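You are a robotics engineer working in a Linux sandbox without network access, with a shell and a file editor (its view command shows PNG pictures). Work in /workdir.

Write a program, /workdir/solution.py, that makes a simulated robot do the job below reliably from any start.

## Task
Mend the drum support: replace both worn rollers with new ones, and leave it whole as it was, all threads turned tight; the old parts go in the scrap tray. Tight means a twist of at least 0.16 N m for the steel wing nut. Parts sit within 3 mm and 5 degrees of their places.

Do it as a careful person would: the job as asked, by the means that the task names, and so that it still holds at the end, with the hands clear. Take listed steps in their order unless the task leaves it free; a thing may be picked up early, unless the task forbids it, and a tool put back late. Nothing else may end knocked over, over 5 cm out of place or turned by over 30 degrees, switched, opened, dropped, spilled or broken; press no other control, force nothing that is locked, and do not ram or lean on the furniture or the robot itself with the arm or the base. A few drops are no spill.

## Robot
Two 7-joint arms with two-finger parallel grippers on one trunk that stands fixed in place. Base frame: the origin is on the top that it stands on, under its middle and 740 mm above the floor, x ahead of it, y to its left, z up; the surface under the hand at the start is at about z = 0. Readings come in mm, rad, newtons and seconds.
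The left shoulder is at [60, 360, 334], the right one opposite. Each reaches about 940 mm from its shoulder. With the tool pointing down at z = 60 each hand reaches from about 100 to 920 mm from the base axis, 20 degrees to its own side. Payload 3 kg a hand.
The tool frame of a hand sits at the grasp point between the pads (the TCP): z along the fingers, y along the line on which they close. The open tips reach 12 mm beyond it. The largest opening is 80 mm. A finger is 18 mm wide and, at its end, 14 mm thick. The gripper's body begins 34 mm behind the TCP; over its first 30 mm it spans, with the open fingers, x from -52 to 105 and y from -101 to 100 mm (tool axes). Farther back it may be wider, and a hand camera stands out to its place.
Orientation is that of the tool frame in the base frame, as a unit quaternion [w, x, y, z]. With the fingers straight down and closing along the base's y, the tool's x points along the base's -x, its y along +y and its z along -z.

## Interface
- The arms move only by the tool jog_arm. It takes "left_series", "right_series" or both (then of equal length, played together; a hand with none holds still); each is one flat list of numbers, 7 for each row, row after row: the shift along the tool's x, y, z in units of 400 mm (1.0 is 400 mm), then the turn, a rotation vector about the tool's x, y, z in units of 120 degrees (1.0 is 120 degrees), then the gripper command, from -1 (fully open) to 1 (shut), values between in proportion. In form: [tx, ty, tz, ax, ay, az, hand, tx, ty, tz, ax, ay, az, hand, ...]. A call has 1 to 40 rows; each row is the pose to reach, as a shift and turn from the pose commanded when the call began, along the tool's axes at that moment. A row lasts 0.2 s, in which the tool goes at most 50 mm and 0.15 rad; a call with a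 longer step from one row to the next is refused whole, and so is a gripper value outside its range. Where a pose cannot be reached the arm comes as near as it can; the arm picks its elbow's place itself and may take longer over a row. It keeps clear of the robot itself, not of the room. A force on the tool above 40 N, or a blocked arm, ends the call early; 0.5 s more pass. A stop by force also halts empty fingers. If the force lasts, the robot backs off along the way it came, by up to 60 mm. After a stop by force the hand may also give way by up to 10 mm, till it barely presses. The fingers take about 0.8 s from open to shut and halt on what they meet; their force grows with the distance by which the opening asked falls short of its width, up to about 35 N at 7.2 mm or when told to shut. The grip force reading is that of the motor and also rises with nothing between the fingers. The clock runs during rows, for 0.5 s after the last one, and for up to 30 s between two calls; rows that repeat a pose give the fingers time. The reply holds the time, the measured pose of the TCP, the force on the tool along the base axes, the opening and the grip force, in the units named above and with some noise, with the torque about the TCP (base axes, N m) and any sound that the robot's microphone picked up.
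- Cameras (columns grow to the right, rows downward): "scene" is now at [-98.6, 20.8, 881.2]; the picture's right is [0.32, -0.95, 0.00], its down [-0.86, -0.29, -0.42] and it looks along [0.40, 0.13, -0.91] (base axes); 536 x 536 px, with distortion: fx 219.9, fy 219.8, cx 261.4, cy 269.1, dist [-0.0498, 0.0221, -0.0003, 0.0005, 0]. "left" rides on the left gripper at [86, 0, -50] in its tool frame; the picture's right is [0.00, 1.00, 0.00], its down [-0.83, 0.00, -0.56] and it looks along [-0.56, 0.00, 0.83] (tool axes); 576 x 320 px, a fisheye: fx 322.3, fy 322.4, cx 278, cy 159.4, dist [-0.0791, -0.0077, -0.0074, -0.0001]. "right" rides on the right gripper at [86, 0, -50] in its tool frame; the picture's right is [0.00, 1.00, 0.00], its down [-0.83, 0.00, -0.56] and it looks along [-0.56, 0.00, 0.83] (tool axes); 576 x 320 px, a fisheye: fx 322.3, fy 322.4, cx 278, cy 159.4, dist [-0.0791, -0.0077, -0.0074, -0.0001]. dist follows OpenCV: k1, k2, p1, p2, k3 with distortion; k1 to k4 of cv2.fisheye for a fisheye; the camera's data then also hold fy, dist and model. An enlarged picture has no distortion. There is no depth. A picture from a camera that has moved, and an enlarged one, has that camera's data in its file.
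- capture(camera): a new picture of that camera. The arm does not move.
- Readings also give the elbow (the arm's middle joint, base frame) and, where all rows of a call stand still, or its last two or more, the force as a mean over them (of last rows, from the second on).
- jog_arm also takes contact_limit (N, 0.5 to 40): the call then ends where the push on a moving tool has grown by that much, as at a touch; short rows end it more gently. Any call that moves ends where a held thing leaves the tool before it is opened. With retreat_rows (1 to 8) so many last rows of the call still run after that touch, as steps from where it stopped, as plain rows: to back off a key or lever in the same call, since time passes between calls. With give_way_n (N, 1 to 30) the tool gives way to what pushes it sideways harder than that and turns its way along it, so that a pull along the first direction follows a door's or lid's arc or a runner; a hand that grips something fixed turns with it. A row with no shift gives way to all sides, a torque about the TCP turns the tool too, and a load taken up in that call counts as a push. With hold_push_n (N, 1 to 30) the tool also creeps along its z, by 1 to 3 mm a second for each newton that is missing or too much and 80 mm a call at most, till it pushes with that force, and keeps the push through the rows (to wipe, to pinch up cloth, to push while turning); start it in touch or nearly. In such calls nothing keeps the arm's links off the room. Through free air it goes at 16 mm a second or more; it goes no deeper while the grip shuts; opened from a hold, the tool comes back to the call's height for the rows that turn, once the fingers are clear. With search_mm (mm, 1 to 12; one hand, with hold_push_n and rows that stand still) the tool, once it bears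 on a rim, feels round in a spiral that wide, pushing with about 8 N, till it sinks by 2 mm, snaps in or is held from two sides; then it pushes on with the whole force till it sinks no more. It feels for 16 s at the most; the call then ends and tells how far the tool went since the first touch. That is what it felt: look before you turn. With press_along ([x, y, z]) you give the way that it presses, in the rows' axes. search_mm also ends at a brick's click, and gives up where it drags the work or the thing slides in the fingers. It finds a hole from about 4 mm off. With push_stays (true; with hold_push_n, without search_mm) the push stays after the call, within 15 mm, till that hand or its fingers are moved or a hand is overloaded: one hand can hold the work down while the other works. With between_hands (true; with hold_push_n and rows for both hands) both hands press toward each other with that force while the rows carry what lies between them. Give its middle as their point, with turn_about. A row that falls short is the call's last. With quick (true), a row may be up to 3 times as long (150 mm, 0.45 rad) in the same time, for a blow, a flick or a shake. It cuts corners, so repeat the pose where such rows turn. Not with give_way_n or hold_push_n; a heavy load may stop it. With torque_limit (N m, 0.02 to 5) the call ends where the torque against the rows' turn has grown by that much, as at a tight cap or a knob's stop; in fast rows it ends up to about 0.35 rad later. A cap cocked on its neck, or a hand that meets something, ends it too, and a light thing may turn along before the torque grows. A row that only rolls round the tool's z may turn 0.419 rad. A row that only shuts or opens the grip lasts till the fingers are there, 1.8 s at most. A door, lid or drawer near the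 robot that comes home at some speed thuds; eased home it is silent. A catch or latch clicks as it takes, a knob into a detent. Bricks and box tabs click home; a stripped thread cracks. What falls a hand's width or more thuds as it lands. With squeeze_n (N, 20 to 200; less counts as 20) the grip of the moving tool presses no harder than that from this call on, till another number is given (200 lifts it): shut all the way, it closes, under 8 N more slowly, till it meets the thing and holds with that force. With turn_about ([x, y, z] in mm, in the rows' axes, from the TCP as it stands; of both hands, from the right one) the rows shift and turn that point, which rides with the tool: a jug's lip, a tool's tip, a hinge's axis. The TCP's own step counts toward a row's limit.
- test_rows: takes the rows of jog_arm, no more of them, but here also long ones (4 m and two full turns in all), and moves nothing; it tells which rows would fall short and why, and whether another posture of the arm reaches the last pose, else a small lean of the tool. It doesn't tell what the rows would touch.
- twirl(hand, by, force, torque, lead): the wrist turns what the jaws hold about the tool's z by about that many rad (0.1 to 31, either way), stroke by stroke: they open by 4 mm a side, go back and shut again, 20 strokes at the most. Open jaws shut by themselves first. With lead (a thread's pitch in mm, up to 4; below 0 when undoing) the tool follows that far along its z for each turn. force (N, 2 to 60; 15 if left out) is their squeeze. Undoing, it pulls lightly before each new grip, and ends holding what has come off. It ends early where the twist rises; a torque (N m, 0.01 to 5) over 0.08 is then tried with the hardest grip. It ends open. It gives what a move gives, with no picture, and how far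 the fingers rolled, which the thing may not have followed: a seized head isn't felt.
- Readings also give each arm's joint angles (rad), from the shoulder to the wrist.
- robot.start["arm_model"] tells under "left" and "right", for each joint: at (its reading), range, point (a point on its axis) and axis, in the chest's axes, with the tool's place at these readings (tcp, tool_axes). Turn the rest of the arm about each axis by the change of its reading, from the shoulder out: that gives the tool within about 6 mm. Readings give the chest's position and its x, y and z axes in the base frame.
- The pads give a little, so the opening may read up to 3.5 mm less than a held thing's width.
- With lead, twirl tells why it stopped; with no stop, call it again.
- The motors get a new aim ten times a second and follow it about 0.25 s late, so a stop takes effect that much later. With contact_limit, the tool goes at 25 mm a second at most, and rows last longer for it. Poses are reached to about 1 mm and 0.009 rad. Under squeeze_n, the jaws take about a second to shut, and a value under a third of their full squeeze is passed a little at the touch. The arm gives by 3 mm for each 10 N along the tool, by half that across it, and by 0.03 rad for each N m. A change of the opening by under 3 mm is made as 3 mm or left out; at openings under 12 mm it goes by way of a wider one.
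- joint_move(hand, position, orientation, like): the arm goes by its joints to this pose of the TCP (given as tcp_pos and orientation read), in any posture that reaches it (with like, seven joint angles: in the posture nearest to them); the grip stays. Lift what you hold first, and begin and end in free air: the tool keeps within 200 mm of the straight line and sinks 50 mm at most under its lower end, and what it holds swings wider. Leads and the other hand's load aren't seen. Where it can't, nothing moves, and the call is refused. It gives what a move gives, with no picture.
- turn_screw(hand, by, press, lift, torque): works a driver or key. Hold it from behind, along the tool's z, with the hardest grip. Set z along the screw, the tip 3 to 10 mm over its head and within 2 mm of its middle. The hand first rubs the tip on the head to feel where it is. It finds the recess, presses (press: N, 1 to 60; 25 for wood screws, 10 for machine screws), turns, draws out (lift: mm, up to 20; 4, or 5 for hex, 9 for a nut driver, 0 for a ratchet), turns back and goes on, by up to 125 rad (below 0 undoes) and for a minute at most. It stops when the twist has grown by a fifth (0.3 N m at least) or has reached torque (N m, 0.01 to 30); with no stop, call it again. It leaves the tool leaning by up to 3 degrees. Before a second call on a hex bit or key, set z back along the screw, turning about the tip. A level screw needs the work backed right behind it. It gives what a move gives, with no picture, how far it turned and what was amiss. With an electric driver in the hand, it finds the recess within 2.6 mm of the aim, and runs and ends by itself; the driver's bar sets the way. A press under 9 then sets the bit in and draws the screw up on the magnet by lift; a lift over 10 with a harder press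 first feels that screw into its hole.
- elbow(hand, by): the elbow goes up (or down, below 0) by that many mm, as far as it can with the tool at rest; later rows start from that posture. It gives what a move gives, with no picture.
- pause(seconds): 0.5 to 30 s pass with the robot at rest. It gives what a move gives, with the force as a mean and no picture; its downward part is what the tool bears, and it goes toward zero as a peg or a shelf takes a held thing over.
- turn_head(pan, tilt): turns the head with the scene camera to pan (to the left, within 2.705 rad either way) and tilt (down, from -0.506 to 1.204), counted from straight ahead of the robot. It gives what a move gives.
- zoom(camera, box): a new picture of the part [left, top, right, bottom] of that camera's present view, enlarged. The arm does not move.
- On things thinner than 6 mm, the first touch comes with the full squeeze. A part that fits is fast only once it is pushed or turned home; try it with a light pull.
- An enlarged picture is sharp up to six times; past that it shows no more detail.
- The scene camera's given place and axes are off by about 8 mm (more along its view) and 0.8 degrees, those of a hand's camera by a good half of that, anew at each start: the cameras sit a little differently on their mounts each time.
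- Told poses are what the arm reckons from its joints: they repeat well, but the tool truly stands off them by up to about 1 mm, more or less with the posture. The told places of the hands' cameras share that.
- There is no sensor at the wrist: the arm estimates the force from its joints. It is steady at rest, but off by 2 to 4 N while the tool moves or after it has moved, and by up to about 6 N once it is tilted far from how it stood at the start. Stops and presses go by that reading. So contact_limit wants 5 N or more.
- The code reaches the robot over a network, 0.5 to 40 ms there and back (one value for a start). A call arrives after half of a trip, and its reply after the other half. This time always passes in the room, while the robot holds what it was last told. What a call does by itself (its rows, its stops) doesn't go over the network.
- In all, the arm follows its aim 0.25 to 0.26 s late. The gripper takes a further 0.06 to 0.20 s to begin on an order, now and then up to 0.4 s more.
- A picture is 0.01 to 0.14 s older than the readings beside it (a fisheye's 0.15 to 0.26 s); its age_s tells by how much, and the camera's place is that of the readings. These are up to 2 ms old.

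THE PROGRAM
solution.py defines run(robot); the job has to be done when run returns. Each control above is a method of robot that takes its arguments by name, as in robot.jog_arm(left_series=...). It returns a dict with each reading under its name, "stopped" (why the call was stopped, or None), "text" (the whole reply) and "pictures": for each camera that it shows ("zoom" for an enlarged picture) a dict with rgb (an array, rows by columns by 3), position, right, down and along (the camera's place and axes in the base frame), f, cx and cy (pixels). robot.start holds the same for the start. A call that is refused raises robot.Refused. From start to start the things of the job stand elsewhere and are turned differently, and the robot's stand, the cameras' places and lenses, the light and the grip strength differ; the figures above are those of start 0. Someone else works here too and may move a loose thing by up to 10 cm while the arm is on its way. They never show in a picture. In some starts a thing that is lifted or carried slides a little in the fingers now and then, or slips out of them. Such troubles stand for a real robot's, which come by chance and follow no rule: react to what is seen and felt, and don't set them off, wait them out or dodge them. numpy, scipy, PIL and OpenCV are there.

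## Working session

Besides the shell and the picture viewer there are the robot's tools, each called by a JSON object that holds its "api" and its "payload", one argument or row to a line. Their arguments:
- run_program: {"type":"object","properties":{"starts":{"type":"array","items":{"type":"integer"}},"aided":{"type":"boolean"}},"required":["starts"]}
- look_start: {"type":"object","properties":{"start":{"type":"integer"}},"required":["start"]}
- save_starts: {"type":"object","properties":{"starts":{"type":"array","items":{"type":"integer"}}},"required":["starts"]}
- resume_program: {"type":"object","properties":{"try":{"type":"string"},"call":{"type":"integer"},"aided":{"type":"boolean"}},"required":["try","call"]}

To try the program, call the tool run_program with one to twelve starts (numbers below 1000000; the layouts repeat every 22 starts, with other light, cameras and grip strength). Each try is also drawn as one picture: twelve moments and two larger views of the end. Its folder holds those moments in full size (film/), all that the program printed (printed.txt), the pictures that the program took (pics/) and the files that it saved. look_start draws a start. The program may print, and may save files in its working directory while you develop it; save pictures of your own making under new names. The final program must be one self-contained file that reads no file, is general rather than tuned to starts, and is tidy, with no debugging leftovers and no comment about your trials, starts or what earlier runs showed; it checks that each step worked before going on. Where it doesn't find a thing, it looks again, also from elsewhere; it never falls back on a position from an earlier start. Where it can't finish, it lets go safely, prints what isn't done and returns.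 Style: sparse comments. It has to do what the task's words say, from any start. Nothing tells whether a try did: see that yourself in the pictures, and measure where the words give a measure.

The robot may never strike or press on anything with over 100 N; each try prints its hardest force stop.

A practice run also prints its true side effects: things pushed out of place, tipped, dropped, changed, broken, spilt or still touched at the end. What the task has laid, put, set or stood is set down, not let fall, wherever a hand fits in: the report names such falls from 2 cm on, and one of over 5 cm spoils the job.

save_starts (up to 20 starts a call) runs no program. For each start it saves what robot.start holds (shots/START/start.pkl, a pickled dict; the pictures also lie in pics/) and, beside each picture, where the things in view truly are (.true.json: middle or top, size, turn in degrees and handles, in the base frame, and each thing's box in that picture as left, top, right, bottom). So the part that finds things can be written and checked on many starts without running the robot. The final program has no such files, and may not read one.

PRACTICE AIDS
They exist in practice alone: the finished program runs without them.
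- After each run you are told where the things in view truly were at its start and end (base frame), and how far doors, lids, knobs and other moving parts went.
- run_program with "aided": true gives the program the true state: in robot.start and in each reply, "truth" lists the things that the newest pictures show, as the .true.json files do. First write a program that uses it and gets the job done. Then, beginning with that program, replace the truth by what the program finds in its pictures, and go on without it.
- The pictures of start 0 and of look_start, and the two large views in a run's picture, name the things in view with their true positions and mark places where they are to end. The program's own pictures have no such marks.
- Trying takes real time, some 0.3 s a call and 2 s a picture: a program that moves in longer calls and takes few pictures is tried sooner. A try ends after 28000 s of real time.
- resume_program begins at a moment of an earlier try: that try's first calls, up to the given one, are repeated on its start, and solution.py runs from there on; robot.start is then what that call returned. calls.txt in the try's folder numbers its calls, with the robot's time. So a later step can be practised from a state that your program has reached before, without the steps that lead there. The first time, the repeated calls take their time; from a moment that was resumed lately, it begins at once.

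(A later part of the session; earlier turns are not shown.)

```bash
cd /workdir; cat > tools_layouts.py <<'E'
import json,pickle,numpy as np
for s in range(22):
    t=json.load(open(f'shots/{s}/pics/000_scene.true.json'))['things']
    d=pickle.load(open(f'shots/{s}/start.pkl','rb'))
    print('---',s,'L',d['left_tcp_pos'],'R',d['right_tcp_pos'],'head',d['head pan, tilt'],'chest',d['chest position'],'cam',d['pictures']['scene']['position'], d['pictures']['scene']['rgb'].shape, d['pictures']['scene']['f'],d['pictures']['left']['f'])
    for x in sorted(t,key=lambda x:x['name']):
        print('   ',x['name'],x.get('centre',x.get('top')),x['size'],x['yaw'],x.get('foot_top_z'))
E
python3 tools_layouts.py | head -330
```

```text
--- 0 L [445.2, 502.8, 326.9] R [537.6, 3.8, 309.6] head [0.328, 1.138] chest [0.0, 0.1, 334.0] cam [-98.6  20.8 881.2] (536, 536, 3) 219.9 322.3
    drum scrap [457.0, 442.0, 4.0] [156.0, 96.0] -140.0 None
    drum support leaflet [583.0, 77.0, 133.0] [420.0, 193.0, 265.0] -117.0 [0.0, 265.0]
    idler pulley [375.0, 148.0, 37.0] [44.0, 44.0, 22.0] -135.0 [26.0, 48.0]
    new roller [149.0, 72.0, 15.0] [58.0, 58.0, 30.0] -81.0 [0.0, 30.0]
    new roller [124.0, -123.0, 15.0] [58.0, 58.0, 30.0] -153.0 [0.0, 30.0]
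    pulley clip [375.0, 148.0, 52.0] [22.0, 22.0, 8.0] -135.0 [48.0, 56.0]
    scrap tray [457.0, 442.0, 18.0] [170.0, 110.0, 35.0] -140.0 [0.0, 35.0]
    spacer sleeve [407.0, 244.0, 67.0] [21.0, 21.0, 18.0] -135.0 [58.0, 76.0]
    spacer sleeve [279.0, 117.0, 67.0] [21.0, 21.0, 18.0] -135.0 [58.0, 76.0]
    steel wing nut [407.0, 244.0, 92.0] [43.0, 22.0, 22.0] -135.0 [81.0, 103.0]
    steel wing nut [279.0, 117.0, 92.0] [43.0, 22.0, 22.0] -135.0 [81.0, 103.0]
    tie bar [343.0, 180.0, 86.0] [224.0, 28.0, 20.0] -135.0 [76.0, 96.0]
    worn roller [407.0, 244.0, 43.0] [58.0, 58.0, 30.0] -135.0 [28.0, 58.0]
    worn roller [279.0, 117.0, 43.0] [58.0, 58.0, 30.0] -135.0 [28.0, 58.0]
--- 1 L [446.7, 502.5, 324.8] R [556.8, 63.0, 329.3] head [0.183, 1.068] chest [-0.0, -0.0, 334.1] cam [-90.9  12.8 886. ] (536, 536, 3) 274.7 322.3
    drum scrap [654.0, 355.0, 4.0] [156.0, 96.0] -140.0 None
    drum support leaflet [570.0, 6.0, 133.0] [420.0, 193.0, 265.0] -138.0 [0.0, 265.0]
    idler pulley [375.0, 148.0, 37.0] [44.0, 44.0, 22.0] -135.0 [26.0, 48.0]
    new roller [268.0, 304.0, 15.0] [58.0, 58.0, 30.0] -107.0 [0.0, 30.0]
    new roller [254.0, -62.0, 15.0] [58.0, 58.0, 30.0] -57.0 [0.0, 30.0]
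    pulley clip [375.0, 148.0, 52.0] [22.0, 22.0, 8.0] -135.0 [48.0, 56.0]
    scrap tray [654.0, 355.0, 18.0] [170.0, 110.0, 35.0] -140.0 [0.0, 35.0]
    spacer sleeve [407.0, 244.0, 67.0] [21.0, 21.0, 18.0] -135.0 [58.0, 76.0]
    spacer sleeve [279.0, 117.0, 67.0] [21.0, 21.0, 18.0] -135.0 [58.0, 76.0]
    steel wing nut [407.0, 244.0, 92.0] [43.0, 22.0, 22.0] -135.0 [81.0, 103.0]
    steel wing nut [279.0, 117.0, 92.0] [43.0, 22.0, 22.0] -135.0 [81.0, 103.0]
    tie bar [343.0, 180.0, 86.0] [224.0, 28.0, 20.0] -135.0 [76.0, 96.0]
    worn roller [407.0, 244.0, 43.0] [58.0, 58.0, 30.0] -135.0 [28.0, 58.0]
    worn roller [279.0, 117.0, 43.0] [58.0, 58.0, 30.0] -135.0 [28.0, 58.0]
--- 2 L [506.8, 470.5, 302.3] R [622.9, -30.2, 325.2] head [0.279, 1.091] chest [0.1, -0.2, 334.1] cam [-94.1  18.9 884.3] (536, 536, 3) 231.5 322.3
    drum scrap [557.0, 375.0, 4.0] [156.0, 96.0] -122.0 None
    drum support leaflet [586.0, 54.0, 133.0] [420.0, 193.0, 265.0] -134.0 [0.0, 265.0]
    idler pulley [375.0, 148.0, 37.0] [44.0, 44.0, 22.0] -135.0 [26.0, 48.0]
    new roller [284.0, -68.0, 15.0] [58.0, 58.0, 30.0] 16.0 [0.0, 30.0]
    new roller [156.0, -51.0, 15.0] [58.0, 58.0, 30.0] 126.0 [0.0, 30.0]
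    pulley clip [375.0, 148.0, 52.0] [22.0, 22.0, 8.0] -135.0 [48.0, 56.0]
    scrap tray [557.0, 375.0, 18.0] [170.0, 110.0, 35.0] -122.0 [0.0, 35.0]
    spacer sleeve [407.0, 244.0, 67.0] [21.0, 21.0, 18.0] -135.0 [58.0, 76.0]
    spacer sleeve [279.0, 117.0, 67.0] [21.0, 21.0, 18.0] -135.0 [58.0, 76.0]
    steel wing nut [407.0, 244.0, 92.0] [43.0, 22.0, 22.0] -135.0 [81.0, 103.0]
    steel wing nut [279.0, 117.0, 92.0] [43.0, 22.0, 22.0] -135.0 [81.0, 103.0]
    tie bar [343.0, 180.0, 86.0] [224.0, 28.0, 20.0] -135.0 [76.0, 96.0]
    worn roller [407.0, 244.0, 43.0] [58.0, 58.0, 30.0] -135.0 [28.0, 58.0]
    worn roller [279.0, 117.0, 43.0] [58.0, 58.0, 30.0] -135.0 [28.0, 58.0]
--- 3 L [406.0, 513.4, 388.6] R [579.0, 24.3, 320.6] head [0.178, 1.04] chest [0.1, -0.1, 333.9] cam [-88.7  12.8 887.9] (536, 536, 3) 262.0 322.3
    drum scrap [593.0, 438.0, 4.0] [156.0, 96.0] -139.0 None
    drum support leaflet [591.0, -35.0, 133.0] [420.0, 193.0, 265.0] -135.0 [0.0, 265.0]
    idler pulley [375.0, 148.0, 37.0] [44.0, 44.0, 22.0] -135.0 [26.0, 48.0]
    new roller [438.0, 52.0, 15.0] [58.0, 58.0, 30.0] -83.0 [0.0, 30.0]
    new roller [231.0, -90.0, 15.0] [58.0, 58.0, 30.0] -159.0 [0.0, 30.0]
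    pulley clip [375.0, 148.0, 52.0] [22.0, 22.0, 8.0] -135.0 [48.0, 56.0]
    scrap tray [593.0, 438.0, 18.0] [170.0, 110.0, 35.0] -139.0 [0.0, 35.0]
    spacer sleeve [407.0, 244.0, 67.0] [21.0, 21.0, 18.0] -135.0 [58.0, 76.0]
    spacer sleeve [279.0, 117.0, 67.0] [21.0, 21.0, 18.0] -135.0 [58.0, 76.0]
    steel wing nut [407.0, 244.0, 92.0] [43.0, 22.0, 22.0] -135.0 [81.0, 103.0]
    steel wing nut [279.0, 117.0, 92.0] [43.0, 22.0, 22.0] -135.0 [81.0, 103.0]
    tie bar [343.0, 180.0, 86.0] [224.0, 28.0, 20.0] -135.0 [76.0, 96.0]
    worn roller [407.0, 244.0, 43.0] [58.0, 58.0, 30.0] -135.0 [28.0, 58.0]
    worn roller [279.0, 117.0, 43.0] [58.0, 58.0, 30.0] -135.0 [28.0, 58.0]
--- 4 L [402.5, 479.4, 388.1] R [550.5, 104.6, 337.8] head [0.344, 1.038] chest [0.0, 0.1, 334.0] cam [-91.8  24.4 888.1] (536, 536, 3) 295.9 322.3
    drum scrap [498.0, 437.0, 4.0] [156.0, 96.0] -102.0 None
    drum support leaflet [530.0, -35.0, 133.0] [420.0, 193.0, 265.0] -139.0 [0.0, 265.0]
    idler pulley [410.0, 184.0, 37.0] [44.0, 44.0, 22.0] -135.0 [26.0, 48.0]
    new roller [189.0, 201.0, 15.0] [58.0, 58.0, 30.0] 37.0 [0.0, 30.0]
    new roller [172.0, 4.0, 15.0] [58.0, 58.0, 30.0] -77.0 [0.0, 30.0]
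    pulley clip [410.0, 184.0, 52.0] [22.0, 22.0, 8.0] -135.0 [48.0, 56.0]
    scrap tray [498.0, 437.0, 18.0] [170.0, 110.0, 35.0] -102.0 [0.0, 35.0]
    spacer sleeve [442.0, 279.0, 67.0] [21.0, 21.0, 18.0] -135.0 [58.0, 76.0]
    spacer sleeve [315.0, 152.0, 67.0] [21.0, 21.0, 18.0] -135.0 [58.0, 76.0]
    steel wing nut [442.0, 279.0, 92.0] [43.0, 22.0, 22.0] -135.0 [81.0, 103.0]
    steel wing nut [315.0, 152.0, 92.0] [43.0, 22.0, 22.0] -135.0 [81.0, 103.0]
    tie bar [378.0, 216.0, 86.0] [224.0, 28.0, 20.0] -135.0 [76.0, 96.0]
    worn roller [442.0, 279.0, 43.0] [58.0, 58.0, 30.0] -135.0 [28.0, 58.0]
    worn roller [315.0, 152.0, 43.0] [58.0, 58.0, 30.0] -135.0 [28.0, 58.0]
--- 5 L [315.2, 486.9, 360.5] R [534.1, 4.5, 294.2] head [0.19, 1.094] chest [-0.1, -0.1, 334.0] cam [-92.   13.2 882.4] (536, 536, 3) 271.7 322.3
    drum scrap [583.0, 432.0, 4.0] [156.0, 96.0] -129.0 None
    drum support leaflet [543.0, -1.0, 133.0] [420.0, 193.0, 265.0] -133.0 [0.0, 265.0]
    idler pulley [375.0, 148.0, 37.0] [44.0, 44.0, 22.0] -135.0 [26.0, 48.0]
    new roller [171.0, 253.0, 15.0] [58.0, 58.0, 30.0] 57.0 [0.0, 30.0]
    new roller [134.0, -14.0, 15.0] [58.0, 58.0, 30.0] 23.0 [0.0, 30.0]
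    pulley clip [375.0, 148.0, 52.0] [22.0, 22.0, 8.0] -135.0 [48.0, 56.0]
    scrap tray [583.0, 432.0, 18.0] [170.0, 110.0, 35.0] -129.0 [0.0, 35.0]
    spacer sleeve [407.0, 244.0, 67.0] [21.0, 21.0, 18.0] -135.0 [58.0, 76.0]
    spacer sleeve [279.0, 117.0, 67.0] [21.0, 21.0, 18.0] -135.0 [58.0, 76.0]
    steel wing nut [407.0, 244.0, 92.0] [43.0, 22.0, 22.0] -135.0 [81.0, 103.0]
    steel wing nut [279.0, 117.0, 92.0] [43.0, 22.0, 22.0] -135.0 [81.0, 103.0]
    tie bar [343.0, 180.0, 86.0] [224.0, 28.0, 20.0] -135.0 [76.0, 96.0]
    worn roller [407.0, 244.0, 43.0] [58.0, 58.0, 30.0] -135.0 [28.0, 58.0]
    worn roller [279.0, 117.0, 43.0] [58.0, 58.0, 30.0] -135.0 [28.0, 58.0]
--- 6 L [449.4, 463.8, 328.3] R [552.2, 93.0, 320.6] head [0.323, 0.991] chest [0.0, -0.1, 334.1] cam [-88.   24.1 891.7] (536, 536, 3) 281.2 322.3
    drum scrap [504.0, 491.0, 4.0] [156.0, 96.0] -138.0 None
    drum support leaflet [674.0, 110.0, 133.0] [420.0, 193.0, 265.0] -129.0 [0.0, 265.0]
    idler pulley [410.0, 184.0, 37.0] [44.0, 44.0, 22.0] -135.0 [26.0, 48.0]
    new roller [264.0, 42.0, 15.0] [58.0, 58.0, 30.0] 163.0 [0.0, 30.0]
    new roller [215.0, 218.0, 15.0] [58.0, 58.0, 30.0] -165.0 [0.0, 30.0]
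    pulley clip [410.0, 184.0, 52.0] [22.0, 22.0, 8.0] -135.0 [48.0, 56.0]
    scrap tray [504.0, 491.0, 18.0] [170.0, 110.0, 35.0] -138.0 [0.0, 35.0]
    spacer sleeve [442.0, 279.0, 67.0] [21.0, 21.0, 18.0] -135.0 [58.0, 76.0]
    spacer sleeve [315.0, 152.0, 67.0] [21.0, 21.0, 18.0] -135.0 [58.0, 76.0]
    steel wing nut [442.0, 279.0, 92.0] [43.0, 22.0, 22.0] -135.0 [81.0, 103.0]
    steel wing nut [315.0, 152.0, 92.0] [43.0, 22.0, 22.0] -135.0 [81.0, 103.0]
    tie bar [378.0, 216.0, 86.0] [224.0, 28.0, 20.0] -135.0 [76.0, 96.0]
    worn roller [442.0, 279.0, 43.0] [58.0, 58.0, 30.0] -135.0 [28.0, 58.0]
    worn roller [315.0, 152.0, 43.0] [58.0, 58.0, 30.0] -135.0 [28.0, 58.0]
--- 7 L [449.3, 499.5, 310.3] R [553.1, 14.8, 335.7] head [0.038, 1.025] chest [-0.0, -0.1, 334.0] cam [-86.5   2.8 889.1] (536, 536, 3) 272.2 322.3
    drum scrap [595.0, 331.0, 4.0] [156.0, 96.0] -133.0 None
    drum support leaflet [601.0, 19.0, 133.0] [420.0, 193.0, 265.0] -123.0 [0.0, 265.0]
    idler pulley [375.0, 148.0, 37.0] [44.0, 44.0, 22.0] -135.0 [26.0, 48.0]
    new roller [185.0, -38.0, 15.0] [58.0, 58.0, 30.0] -175.0 [0.0, 30.0]
    new roller [133.0, 59.0, 15.0] [58.0, 58.0, 30.0] 107.0 [0.0, 30.0]
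    pulley clip [375.0, 148.0, 52.0] [22.0, 22.0, 8.0] -135.0 [48.0, 56.0]
    scrap tray [595.0, 331.0, 18.0] [170.0, 110.0, 35.0] -133.0 [0.0, 35.0]
    spacer sleeve [407.0, 244.0, 67.0] [21.0, 21.0, 18.0] -135.0 [58.0, 76.0]
    spacer sleeve [279.0, 117.0, 67.0] [21.0, 21.0, 18.0] -135.0 [58.0, 76.0]
    steel wing nut [407.0, 244.0, 92.0] [43.0, 22.0, 22.0] -135.0 [81.0, 103.0]
    steel wing nut [279.0, 117.0, 92.0] [43.0, 22.0, 22.0] -135.0 [81.0, 103.0]
    tie bar [343.0, 180.0, 86.0] [224.0, 28.0, 20.0] -135.0 [76.0, 96.0]
    worn roller [407.0, 244.0, 43.0] [58.0, 58.0, 30.0] -135.0 [28.0, 58.0]
    worn roller [279.0, 117.0, 43.0] [58.0, 58.0, 30.0] -135.0 [28.0, 58.0]
--- 8 L [398.3, 541.0, 375.8] R [590.6, -6.1, 286.4] head [0.438, 0.977] chest [-0.2, -0.1, 334.1] cam [-90.4  32.6 892.7] (536, 536, 3) 234.7 322.3
    drum scrap [533.0, 409.0, 4.0] [156.0, 96.0] -170.0 None
    drum support leaflet [519.0, -18.0, 133.0] [420.0, 193.0, 265.0] -152.0 [0.0, 265.0]
    idler pulley [375.0, 148.0, 37.0] [44.0, 44.0, 22.0] -135.0 [26.0, 48.0]
    new roller [166.0, -109.0, 15.0] [58.0, 58.0, 30.0] 11.0 [0.0, 30.0]
    new roller [144.0, 132.0, 15.0] [58.0, 58.0, 30.0] -132.0 [0.0, 30.0]
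    pulley clip [375.0, 148.0, 52.0] [22.0, 22.0, 8.0] -135.0 [48.0, 56.0]
    scrap tray [533.0, 409.0, 18.0] [170.0, 110.0, 35.0] -170.0 [0.0, 35.0]
    spacer sleeve [407.0, 244.0, 67.0] [21.0, 21.0, 18.0] -135.0 [58.0, 76.0]
    spacer sleeve [279.0, 117.0, 67.0] [21.0, 21.0, 18.0] -135.0 [58.0, 76.0]
    steel wing nut [407.0, 244.0, 92.0] [43.0, 22.0, 22.0] -135.0 [81.0, 103.0]
    steel wing nut [279.0, 117.0, 92.0] [43.0, 22.0, 22.0] -135.0 [81.0, 103.0]
    tie bar [343.0, 180.0, 86.0] [224.0, 28.0, 20.0] -135.0 [76.0, 96.0]
    worn roller [407.0, 244.0, 43.0] [58.0, 58.0, 30.0] -135.0 [28.0, 58.0]
    worn roller [279.0, 117.0, 43.0] [58.0, 58.0, 30.0] -135.0 [28.0, 58.0]
--- 9 L [457.0, 492.6, 322.6] R [561.5, 12.8, 360.8] head [0.545, 1.189] chest [-0.2, -0.1, 334.0] cam [-108.1   31.4  878. ] (536, 536, 3) 264.9 322.3
    drum scrap [423.0, 441.0, 4.0] [156.0, 96.0] -114.0 None
    drum support leaflet [580.0, 63.0, 133.0] [420.0, 193.0, 265.0] -122.0 [0.0, 265.0]
    idler pulley [375.0, 148.0, 37.0] [44.0, 44.0, 22.0] -135.0 [26.0, 48.0]
    new roller [161.0, 80.0, 15.0] [58.0, 58.0, 30.0] -93.0 [0.0, 30.0]
    new roller [137.0, -27.0, 15.0] [58.0, 58.0, 30.0] -41.0 [0.0, 30.0]
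    pulley clip [375.0, 148.0, 52.0] [22.0, 22.0, 8.0] -135.0 [48.0, 56.0]
    scrap tray [423.0, 441.0, 18.0] [170.0, 110.0, 35.0] -114.0 [0.0, 35.0]
    spacer sleeve [407.0, 244.0, 67.0] [21.0, 21.0, 18.0] -135.0 [58.0, 76.0]
    spacer sleeve [279.0, 117.0, 67.0] [21.0, 21.0, 18.0] -135.0 [58.0, 76.0]
    steel wing nut [407.0, 244.0, 92.0] [43.0, 22.0, 22.0] -135.0 [81.0, 103.0]
    steel wing nut [279.0, 117.0, 92.0] [43.0, 22.0, 22.0] -135.0 [81.0, 103.0]
    tie bar [343.0, 180.0, 86.0] [224.0, 28.0, 20.0] -135.0 [76.0, 96.0]
    worn roller [407.0, 244.0, 43.0] [58.0, 58.0, 30.0] -135.0 [28.0, 58.0]
    worn roller [279.0, 117.0, 43.0] [58.0, 58.0, 30.0] -135.0 [28.0, 58.0]
--- 10 L [449.3, 499.3, 363.4] R [557.3, 51.3, 359.7] head [0.326, 1.131] chest [0.0, -0.0, 333.9] cam [-98.   21.1 881.8] (536, 536, 3) 293.8 322.3
    drum scrap [438.0, 424.0, 4.0] [156.0, 96.0] -135.0 None
    drum support leaflet [611.0, -7.0, 133.0] [420.0, 193.0, 265.0] -127.0 [0.0, 265.0]
    idler pulley [375.0, 148.0, 37.0] [44.0, 44.0, 22.0] -135.0 [26.0, 48.0]
    new roller [376.0, 27.0, 15.0] [58.0, 58.0, 30.0] 106.0 [0.0, 30.0]
    new roller [103.0, 143.0, 15.0] [58.0, 58.0, 30.0] -107.0 [0.0, 30.0]
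    pulley clip [375.0, 148.0, 52.0] [22.0, 22.0, 8.0] -135.0 [48.0, 56.0]
    scrap tray [438.0, 424.0, 18.0] [170.0, 110.0, 35.0] -135.0 [0.0, 35.0]
    spacer sleeve [407.0, 244.0, 67.0] [21.0, 21.0, 18.0] -135.0 [58.0, 76.0]
    spacer sleeve [279.0, 117.0, 67.0] [21.0, 21.0, 18.0] -135.0 [58.0, 76.0]
    steel wing nut [407.0, 244.0, 92.0] [43.0, 22.0, 22.0] -135.0 [81.0, 103.0]
    steel wing nut [279.0, 117.0, 92.0] [43.0, 22.0, 22.0] -135.0 [81.0, 103.0]
    tie bar [343.0, 180.0, 86.0] [224.0, 28.0, 20.0] -135.0 [76.0, 96.0]
    worn roller [407.0, 244.0, 43.0] [58.0, 58.0, 30.0] -135.0 [28.0, 58.0]
    worn roller [279.0, 117.0, 43.0] [58.0, 58.0, 30.0] -135.0 [28.0, 58.0]
--- 11 L [421.2, 475.7, 382.0] R [602.4, 77.1, 281.3] head [0.3, 1.103] chest [0.0, -0.0, 334.1] cam [-95.3  20.  883.7] (536, 536, 3) 223.1 322.3
    drum scrap [493.0, 426.0, 4.0] [156.0, 96.0] -155.0 None
    drum support leaflet [535.0, -70.0, 133.0] [420.0, 193.0, 265.0] -137.0 [0.0, 265.0]
    idler pulley [375.0, 148.0, 37.0] [44.0, 44.0, 22.0] -135.0 [26.0, 48.0]
    new roller [358.0, -3.0, 15.0] [58.0, 58.0, 30.0] 88.0 [0.0, 30.0]
    new roller [177.0, -35.0, 15.0] [58.0, 58.0, 30.0] 121.0 [0.0, 30.0]
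    pulley clip [375.0, 148.0, 52.0] [22.0, 22.0, 8.0] -135.0 [48.0, 56.0]
    scrap tray [493.0, 426.0, 18.0] [170.0, 110.0, 35.0] -155.0 [0.0, 35.0]
    spacer sleeve [407.0, 244.0, 67.0] [21.0, 21.0, 18.0] -135.0 [58.0, 76.0]
    spacer sleeve [279.0, 117.0, 67.0] [21.0, 21.0, 18.0] -135.0 [58.0, 76.0]
    steel wing nut [407.0, 244.0, 92.0] [43.0, 22.0, 22.0] -135.0 [81.0, 103.0]
    steel wing nut [279.0, 117.0, 92.0] [43.0, 22.0, 22.0] -135.0 [81.0, 103.0]
    tie bar [343.0, 180.0, 86.0] [224.0, 28.0, 20.0] -135.0 [76.0, 96.0]
    worn roller [407.0, 244.0, 43.0] [58.0, 58.0, 30.0] -135.0 [28.0, 58.0]
    worn roller [279.0, 117.0, 43.0] [58.0, 58.0, 30.0] -135.0 [28.0, 58.0]
--- 12 L [539.4, -108.6, 373.0] R [432.8, -513.8, 296.5] head [-0.323, 1.119] chest [-0.1, 0.1, 334.1] cam [-97.1 -21.1 882.5] (536, 536, 3) 212.4 322.3
    drum scrap [129.0, -141.0, 4.0] [156.0, 96.0] -76.0 None
    drum support leaflet [600.0, 2.0, 133.0] [420.0, 193.0, 265.0] -46.0 [0.0, 265.0]
    idler pulley [417.0, -191.0, 37.0] [44.0, 44.0, 22.0] -45.0 [26.0, 48.0]
    new roller [616.0, -498.0, 15.0] [58.0, 58.0, 30.0] -113.0 [0.0, 30.0]
    new roller [462.0, -113.0, 15.0] [58.0, 58.0, 30.0] -83.0 [0.0, 30.0]
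    pulley clip [417.0, -191.0, 52.0] [22.0, 22.0, 8.0] -45.0 [48.0, 56.0]
    spacer sleeve [322.0, -159.0, 67.0] [21.0, 21.0, 18.0] -45.0 [58.0, 76.0]
    spacer sleeve [449.0, -286.0, 67.0] [21.0, 21.0, 18.0] -45.0 [58.0, 76.0]
    steel wing nut [322.0, -159.0, 92.0] [43.0, 22.0, 22.0] -45.0 [81.0, 103.0]
    steel wing nut [449.0, -286.0, 92.0] [43.0, 22.0, 22.0] -45.0 [81.0, 103.0]
    tie bar [385.0, -223.0, 86.0] [224.0, 28.0, 20.0] -45.0 [76.0, 96.0]
    worn roller [322.0, -159.0, 43.0] [58.0, 58.0, 30.0] -45.0 [28.0, 58.0]
    worn roller [449.0, -286.0, 43.0] [58.0, 58.0, 30.0] -45.0 [28.0, 58.0]
--- 13 L [384.0, 515.4, 312.4] R [485.0, -5.7, 285.1] head [0.237, 1.101] chest [0.0, -0.1, 334.1] cam [-94.1  15.9 883.7] (536, 536, 3) 222.7 322.3
    drum scrap [471.0, 416.0, 4.0] [156.0, 96.0] -142.0 None
    drum support leaflet [628.0, -4.0, 133.0] [420.0, 193.0, 265.0] -129.0 [0.0, 265.0]
    idler pulley [375.0, 148.0, 37.0] [44.0, 44.0, 22.0] -135.0 [26.0, 48.0]
    new roller [342.0, -96.0, 15.0] [58.0, 58.0, 30.0] 53.0 [0.0, 30.0]
    new roller [154.0, 195.0, 15.0] [58.0, 58.0, 30.0] 143.0 [0.0, 30.0]
    pulley clip [375.0, 148.0, 52.0] [22.0, 22.0, 8.0] -135.0 [48.0, 56.0]
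    scrap tray [471.0, 416.0, 18.0] [170.0, 110.0, 35.0] -142.0 [0.0, 35.0]
    spacer sleeve [407.0, 244.0, 67.0] [21.0, 21.0, 18.0] -135.0 [58.0, 76.0]
    spacer sleeve [279.0, 117.0, 67.0] [21.0, 21.0, 18.0] -135.0 [58.0, 76.0]
    steel wing nut [407.0, 244.0, 92.0] [43.0, 22.0, 22.0] -135.0 [81.0, 103.0]
    steel wing nut [279.0, 117.0, 92.0] [43.0, 22.0, 22.0] -135.0 [81.0, 103.0]
    tie bar [343.0, 180.0, 86.0] [224.0, 28.0, 20.0] -135.0 [76.0, 96.0]
    worn roller [407.0, 244.0, 43.0] [58.0, 58.0, 30.0] -135.0 [28.0, 58.0]
    worn roller [279.0, 117.0, 43.0] [58.0, 58.0, 30.0] -135.0 [28.0, 58.0]
--- 14 L [413.2, 467.3, 388.6] R [553.7, 73.2, 329.0] head [0.305, 1.093] chest [0.0, -0.1, 334.0] cam [-94.7  20.5 884.3] (536, 536, 3) 285.7 322.3
    drum scrap [437.0, 561.0, 4.0] [156.0, 96.0] -81.0 None
    drum support leaflet [609.0, 195.0, 133.0] [420.0, 193.0, 265.0] -97.0 [0.0, 265.0]
    idler pulley [360.0, 270.0, 37.0] [44.0, 44.0, 22.0] -90.0 [26.0, 48.0]
    new roller [173.0, 204.0, 15.0] [58.0, 58.0, 30.0] -4.0 [0.0, 30.0]
    new roller [405.0, -191.0, 15.0] [58.0, 58.0, 30.0] 85.0 [0.0, 30.0]
    pulley clip [360.0, 270.0, 52.0] [22.0, 22.0, 8.0] -90.0 [48.0, 56.0]
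    scrap tray [437.0, 561.0, 18.0] [170.0, 110.0, 35.0] -81.0 [0.0, 35.0]
    spacer sleeve [315.0, 360.0, 67.0] [21.0, 21.0, 18.0] -90.0 [58.0, 76.0]
    spacer sleeve [315.0, 180.0, 67.0] [21.0, 21.0, 18.0] -90.0 [58.0, 76.0]
    steel wing nut [315.0, 360.0, 92.0] [43.0, 22.0, 22.0] -90.0 [81.0, 103.0]
    steel wing nut [315.0, 180.0, 92.0] [43.0, 22.0, 22.0] -90.0 [81.0, 103.0]
    tie bar [315.0, 270.0, 86.0] [224.0, 28.0, 20.0] -90.0 [76.0, 96.0]
    worn roller [315.0, 360.0, 43.0] [58.0, 58.0, 30.0] -90.0 [28.0, 58.0]
    worn roller [315.0, 180.0, 43.0] [58.0, 58.0, 30.0] -90.0 [28.0, 58.0]
--- 15 L [441.1, 506.9, 330.0] R [531.1, 27.2, 284.5] head [0.384, 1.077] chest [-0.0, 0.1, 333.9] cam [-95.4  26.  885.4] (536, 536, 3) 274.2 322.3
    drum scrap [578.0, 401.0, 4.0] [156.0, 96.0] -126.0 None
    drum support leaflet [582.0, 46.0, 133.0] [420.0, 193.0, 265.0] -119.0 [0.0, 265.0]
    idler pulley [375.0, 148.0, 37.0] [44.0, 44.0, 22.0] -135.0 [26.0, 48.0]
    new roller [147.0, 19.0, 15.0] [58.0, 58.0, 30.0] -137.0 [0.0, 30.0]
    new roller [187.0, 236.0, 15.0] [58.0, 58.0, 30.0] 124.0 [0.0, 30.0]
    pulley clip [375.0, 148.0, 52.0] [22.0, 22.0, 8.0] -135.0 [48.0, 56.0]
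    scrap tray [578.0, 401.0, 18.0] [170.0, 110.0, 35.0] -126.0 [0.0, 35.0]
    spacer sleeve [407.0, 244.0, 67.0] [21.0, 21.0, 18.0] -135.0 [58.0, 76.0]
    spacer sleeve [279.0, 117.0, 67.0] [21.0, 21.0, 18.0] -135.0 [58.0, 76.0]
    steel wing nut [407.0, 244.0, 92.0] [43.0, 22.0, 22.0] -135.0 [81.0, 103.0]
    steel wing nut [279.0, 117.0, 92.0] [43.0, 22.0, 22.0] -135.0 [81.0, 103.0]
    tie bar [343.0, 180.0, 86.0] [224.0, 28.0, 20.0] -135.0 [76.0, 96.0]
    worn roller [407.0, 244.0, 43.0] [58.0, 58.0, 30.0] -135.0 [28.0, 58.0]
    worn roller [279.0, 117.0, 43.0] [58.0, 58.0, 30.0] -135.0 [28.0, 58.0]
--- 16 L [455.1, 494.1, 363.9] R [580.5, 69.9, 288.7] head [0.379, 1.096] chest [0.2, -0.0, 334.0] cam [-96.7  25.2 884.1] (536, 536, 3) 258.6 322.3
    drum scrap [483.0, 476.0, 4.0] [156.0, 96.0] -167.0 None
    drum support leaflet [619.0, 40.0, 133.0] [420.0, 193.0, 265.0] -129.0 [0.0, 265.0]
    idler pulley [375.0, 148.0, 37.0] [44.0, 44.0, 22.0] -135.0 [26.0, 48.0]
    new roller [234.0, -21.0, 15.0] [58.0, 58.0, 30.0] 103.0 [0.0, 30.0]
    new roller [131.0, 102.0, 15.0] [58.0, 58.0, 30.0] -25.0 [0.0, 30.0]
    pulley clip [375.0, 148.0, 52.0] [22.0, 22.0, 8.0] -135.0 [48.0, 56.0]
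    scrap tray [483.0, 476.0, 18.0] [170.0, 110.0, 35.0] -167.0 [0.0, 35.0]
    spacer sleeve [407.0, 244.0, 67.0] [21.0, 21.0, 18.0] -135.0 [58.0, 76.0]
    spacer sleeve [279.0, 117.0, 67.0] [21.0, 21.0, 18.0] -135.0 [58.0, 76.0]
    steel wing nut [407.0, 244.0, 92.0] [43.0, 22.0, 22.0] -135.0 [81.0, 103.0]
    steel wing nut [279.0, 117.0, 92.0] [43.0, 22.0, 22.0] -135.0 [81.0, 103.0]
    tie bar [343.0, 180.0, 86.0] [224.0, 28.0, 20.0] -135.0 [76.0, 96.0]
    worn roller [407.0, 244.0, 43.0] [58.0, 58.0, 30.0] -135.0 [28.0, 58.0]
    worn roller [279.0, 117.0, 43.0] [58.0, 58.0, 30.0] -135.0 [28.0, 58.0]
--- 17 L [400.7, 568.3, 388.5] R [577.9, 11.6, 302.0] head [0.195, 1.025] chest [-0.1, 0.0, 334.0] cam [-87.8  14.3 889.2] (536, 536, 3) 271.9 322.3
    drum scrap [652.0, 353.0, 4.0] [156.0, 96.0] -151.0 None
    drum support leaflet [519.0, -9.0, 133.0] [420.0, 193.0, 265.0] -135.0 [0.0, 265.0]
    idler pulley [375.0, 148.0, 37.0] [44.0, 44.0, 22.0] -135.0 [26.0, 48.0]
    new roller [224.0, 232.0, 15.0] [58.0, 58.0, 30.0] -91.0 [0.0, 30.0]
    new roller [238.0, 18.0, 15.0] [58.0, 58.0, 30.0] -45.0 [0.0, 30.0]
    pulley clip [375.0, 148.0, 52.0] [22.0, 22.0, 8.0] -135.0 [48.0, 56.0]
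    spacer sleeve [407.0, 244.0, 67.0] [21.0, 21.0, 18.0] -135.0 [58.0, 76.0]
    spacer sleeve [279.0, 117.0, 67.0] [21.0, 21.0, 18.0] -135.0 [58.0, 76.0]
    steel wing nut [407.0, 244.0, 92.0] [43.0, 22.0, 22.0] -135.0 [81.0, 103.0]
    steel wing nut [279.0, 117.0, 92.0] [43.0, 22.0, 22.0] -135.0 [81.0, 103.0]
    tie bar [343.0, 180.0, 86.0] [224.0, 28.0, 20.0] -135.0 [76.0, 96.0]
    worn roller [407.0, 244.0, 43.0] [58.0, 58.0, 30.0] -135.0 [28.0, 58.0]
    worn roller [279.0, 117.0, 43.0] [58.0, 58.0, 30.0] -135.0 [28.0, 58.0]
--- 18 L [441.7, 459.0, 388.2] R [548.0, 8.7, 357.4] head [0.438, 1.096] chest [-0.1, 0.0, 334.2] cam [-98.3  28.9 884.1] (536, 536, 3) 292.4 322.3
    drum scrap [527.0, 429.0, 4.0] [156.0, 96.0] -99.0 None
    drum support leaflet [594.0, 62.0, 133.0] [420.0, 193.0, 265.0] -122.0 [0.0, 265.0]
    idler pulley [375.0, 148.0, 37.0] [44.0, 44.0, 22.0] -135.0 [26.0, 48.0]
    new roller [163.0, 191.0, 15.0] [58.0, 58.0, 30.0] -131.0 [0.0, 30.0]
    new roller [164.0, -25.0, 15.0] [58.0, 58.0, 30.0] 148.0 [0.0, 30.0]
    pulley clip [375.0, 148.0, 52.0] [22.0, 22.0, 8.0] -135.0 [48.0, 56.0]
    scrap tray [527.0, 429.0, 18.0] [170.0, 110.0, 35.0] -99.0 [0.0, 35.0]
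    spacer sleeve [407.0, 244.0, 67.0] [21.0, 21.0, 18.0] -135.0 [58.0, 76.0]
    spacer sleeve [279.0, 117.0, 67.0] [21.0, 21.0, 18.0] -135.0 [58.0, 76.0]
    steel wing nut [407.0, 244.0, 92.0] [43.0, 22.0, 22.0] -135.0 [81.0, 103.0]
    steel wing nut [279.0, 117.0, 92.0] [43.0, 22.0, 22.0] -135.0 [81.0, 103.0]
    tie bar [343.0, 180.0, 86.0] [224.0, 28.0, 20.0] -135.0 [76.0, 96.0]
    worn roller [407.0, 244.0, 43.0] [58.0, 58.0, 30.0] -135.0 [28.0, 58.0]
    worn roller [279.0, 117.0, 43.0] [58.0, 58.0, 30.0] -135.0 [28.0, 58.0]
--- 19 L [342.5, 470.7, 371.6] R [659.9, 0.7, 294.4] head [0.314, 1.08] chest [-0.1, 0.1, 334.0] cam [-94.   21.4 885.2] (536, 536, 3) 268.9 322.3
    drum scrap [598.0, 429.0, 4.0] [156.0, 96.0] -141.0 None
    drum support leaflet [632.0, 41.0, 133.0] [420.0, 193.0, 265.0] -119.0 [0.0, 265.0]
    idler pulley [375.0, 148.0, 37.0] [44.0, 44.0, 22.0] -135.0 [26.0, 48.0]
    new roller [145.0, 79.0, 15.0] [58.0, 58.0, 30.0] 96.0 [0.0, 30.0]
    new roller [270.0, -87.0, 15.0] [58.0, 58.0, 30.0] -70.0 [0.0, 30.0]
    pulley clip [375.0, 148.0, 52.0] [22.0, 22.0, 8.0] -135.0 [48.0, 56.0]
    scrap tray [598.0, 429.0, 18.0] [170.0, 110.0, 35.0] -141.0 [0.0, 35.0]
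    spacer sleeve [407.0, 244.0, 67.0] [21.0, 21.0, 18.0] -135.0 [58.0, 76.0]
    spacer sleeve [279.0, 117.0, 67.0] [21.0, 21.0, 18.0] -135.0 [58.0, 76.0]
    steel wing nut [407.0, 244.0, 92.0] [43.0, 22.0, 22.0] -135.0 [81.0, 103.0]
    steel wing nut [279.0, 117.0, 92.0] [43.0, 22.0, 22.0] -135.0 [81.0, 103.0]
    tie bar [343.0, 180.0, 86.0] [224.0, 28.0, 20.0] -135.0 [76.0, 96.0]
    worn roller [407.0, 244.0, 43.0] [58.0, 58.0, 30.0] -135.0 [28.0, 58.0]
    worn roller [279.0, 117.0, 43.0] [58.0, 58.0, 30.0] -135.0 [28.0, 58.0]
--- 20 L [344.8, 496.2, 287.6] R [554.3, 72.5, 309.7] head [0.225, 1.148] chest [0.1, -0.0, 334.2] cam [-95.4  14.7 875.5] (536, 536, 3) 239.3 322.3
    drum scrap [439.0, 451.0, 4.0] [156.0, 96.0] -153.0 None
    drum support leaflet [578.0, 65.0, 133.0] [420.0, 193.0, 265.0] -133.0 [0.0, 265.0]
    idler pulley [375.0, 148.0, 37.0] [44.0, 44.0, 22.0] -135.0 [26.0, 48.0]
    new roller [96.0, 69.0, 15.0] [58.0, 58.0, 30.0] -12.0 [0.0, 30.0]
    new roller [90.0, -61.0, 15.0] [58.0, 58.0, 30.0] 106.0 [0.0, 30.0]
    pulley clip [375.0, 148.0, 52.0] [22.0, 22.0, 8.0] -135.0 [48.0, 56.0]
    scrap tray [439.0, 451.0, 18.0] [170.0, 110.0, 35.0] -153.0 [0.0, 35.0]
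    spacer sleeve [407.0, 244.0, 67.0] [21.0, 21.0, 18.0] -135.0 [58.0, 76.0]
    spacer sleeve [279.0, 117.0, 67.0] [21.0, 21.0, 18.0] -135.0 [58.0, 76.0]
    steel wing nut [407.0, 244.0, 92.0] [43.0, 22.0, 22.0] -135.0 [81.0, 103.0]
    steel wing nut [279.0, 117.0, 92.0] [43.0, 22.0, 22.0] -135.0 [81.0, 103.0]
    tie bar [343.0, 180.0, 86.0] [224.0, 28.0, 20.0] -135.0 [76.0, 96.0]
    worn roller [407.0, 244.0, 43.0] [58.0, 58.0, 30.0] -135.0 [28.0, 58.0]
    worn roller [279.0, 117.0, 43.0] [58.0, 58.0, 30.0] -135.0 [28.0, 58.0]
--- 21 L [481.0, -64.4, 385.8] R [316.6, -482.8, 357.0] head [-0.372, 1.096] chest [-0.0, -0.1, 334.1] cam [-96.4 -24.7 884.1] (536, 536, 3) 291.5 322.3
    drum scrap [200.0, -1.0, 4.0] [156.0, 96.0] -9.0 None
    drum support leaflet [669.0, -113.0, 133.0] [420.0, 193.0, 265.0] -55.0 [0.0, 265.0]
    idler pulley [417.0, -191.0, 37.0] [44.0, 44.0, 22.0] -45.0 [26.0, 48.0]
    new roller [308.0, -332.0, 15.0] [58.0, 58.0, 30.0] 139.0 [0.0, 30.0]
    new roller [615.0, -396.0, 15.0] [58.0, 58.0, 30.0] 85.0 [0.0, 30.0]
    pulley clip [417.0, -191.0, 52.0] [22.0, 22.0, 8.0] -45.0 [48.0, 56.0]
    spacer sleeve [322.0, -159.0, 67.0] [21.0, 21.0, 18.0] -45.0 [58.0, 76.0]
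    spacer sleeve [449.0, -286.0, 67.0] [21.0, 21.0, 18.0] -45.0 [58.0, 76.0]
    steel wing nut [322.0, -159.0, 92.0] [43.0, 22.0, 22.0] -45.0 [81.0, 103.0]
    steel wing nut [449.0, -286.0, 92.0] [43.0, 22.0, 22.0] -45.0 [81.0, 103.0]
    tie bar [385.0, -223.0, 86.0] [224.0, 28.0, 20.0] -45.0 [76.0, 96.0]
    worn roller [322.0, -159.0, 43.0] [58.0, 58.0, 30.0] -45.0 [28.0, 58.0]
    worn roller [449.0, -286.0, 43.0] [58.0, 58.0, 30.0] -45.0 [28.0, 58.0]
```

```bash
cd /workdir; python3 -c "
from PIL import Image
import numpy as np
for k in range(2):
    ims=[Image.open(f'shots/{s}/pics/000_scene.png') for s in range(k*12,min(22,k*12+12))]
    W=Image.new('RGB',(536*4,536*3))
    for i,im in enumerate(ims): W.paste(im,((i%4)*536,(i//4)*536))
    W.save(f'/tmp/m{k}.png')
"
```

```text
(no output)
```

View /tmp/m0.png

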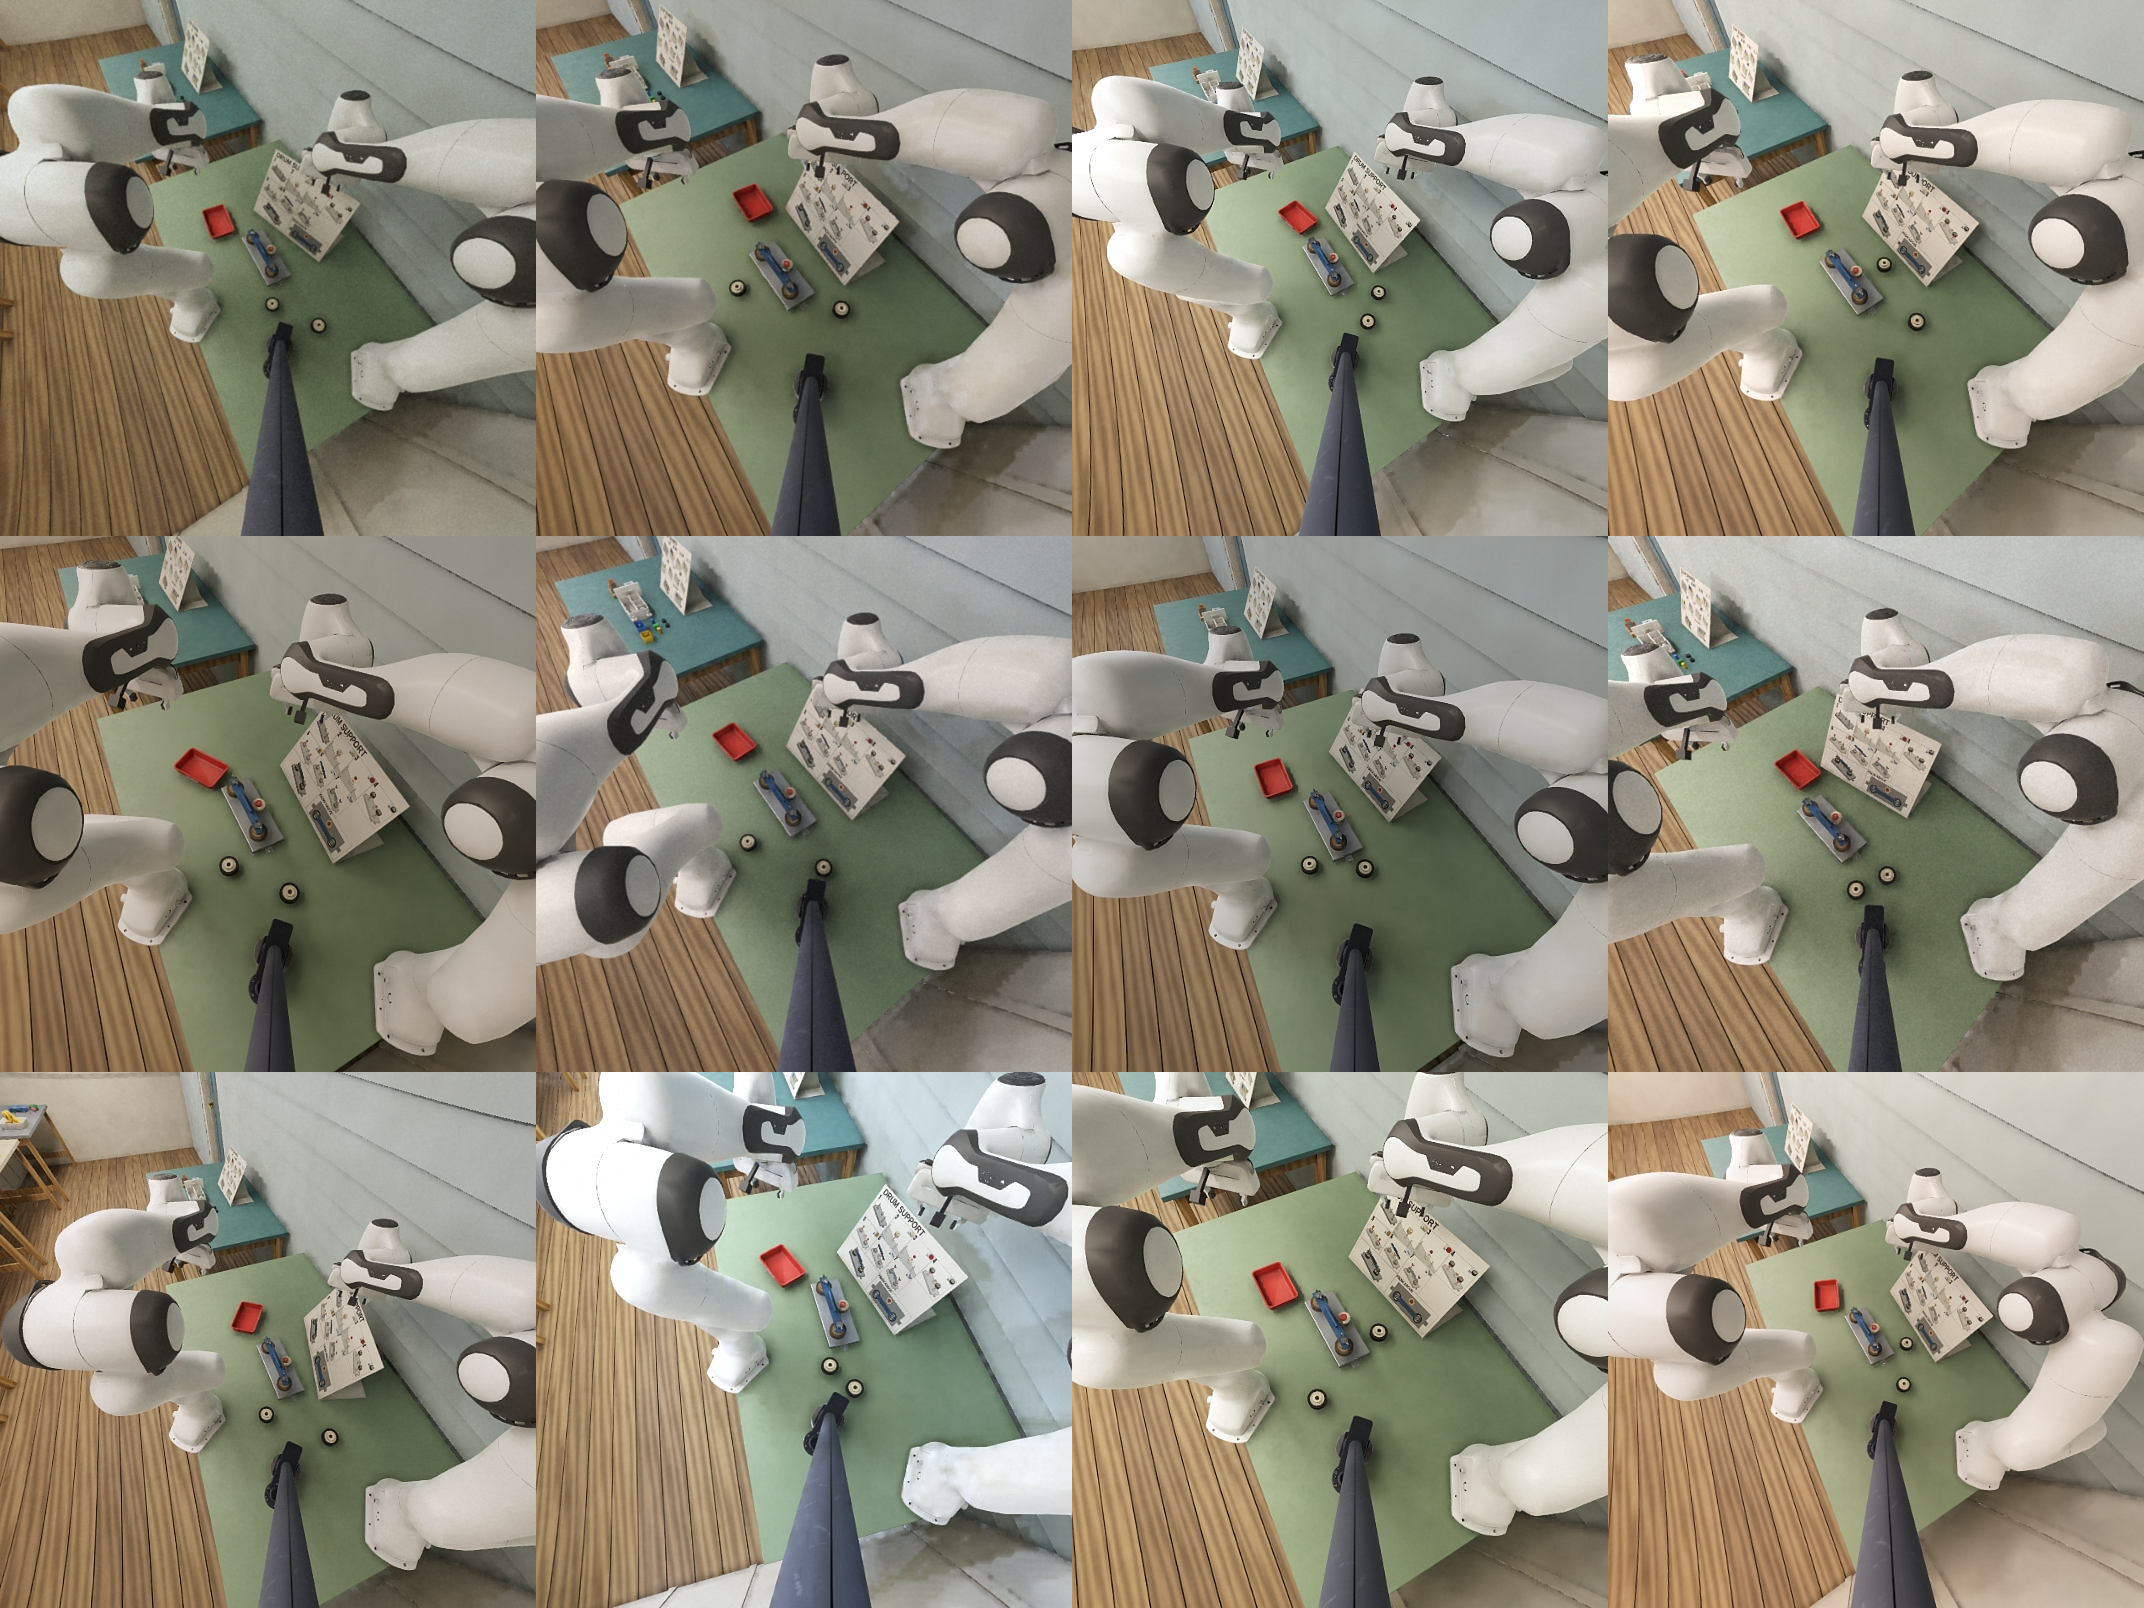

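```bash
cd /workdir; python3 -c "
from PIL import Image
ims=[Image.open(f'shots/{s}/pics/000_scene.png') for s in (12,14,17,20,21,13)]
W=Image.new('RGB',(536*3,536*2))
for i,im in enumerate(ims): W.paste(im,((i%3)*536,(i//3)*536))
W.save(f'/tmp/m1.png')
"
cat > solution.py <<'E'
import numpy as np
def proj(p,c):
    d=np.array(p)-c['position']; x=d@c['right']/(d@c['along']); y=d@c['down']/(d@c['along'])
    return c['cx']+c['f']*x, c['cy']+c['f']*y
def run(robot):
    c=robot.start['pictures']['scene']
    print(robot.start.keys())
    T={t['name']:t for t in robot.start['truth']} if isinstance(robot.start['truth'],list) else robot.start['truth']
    print(T)
    for n,h in (('drum support leaflet',70),('tie bar',45),('new roller',25),('scrap tray',40)):
        u,v=proj(T[n]['centre'],c)
        r=robot.zoom(camera='scene',box=[int(u-h),int(v-h),int(u+h),int(v+h)])
        print(r['text']); z=r['pictures']['zoom']; print({k:(v if k!='rgb' else v.shape) for k,v in z.items()})
    u,v=proj(T['drum support leaflet']['centre'],c)
    for du,dv in ((-30,-30),(30,-30),(-30,30),(30,30)):
        r=robot.zoom(camera='scene',box=[int(u+du-40),int(v+dv-40),int(u+du+40),int(v+dv+40)])
E
```

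```text
(no output)
```

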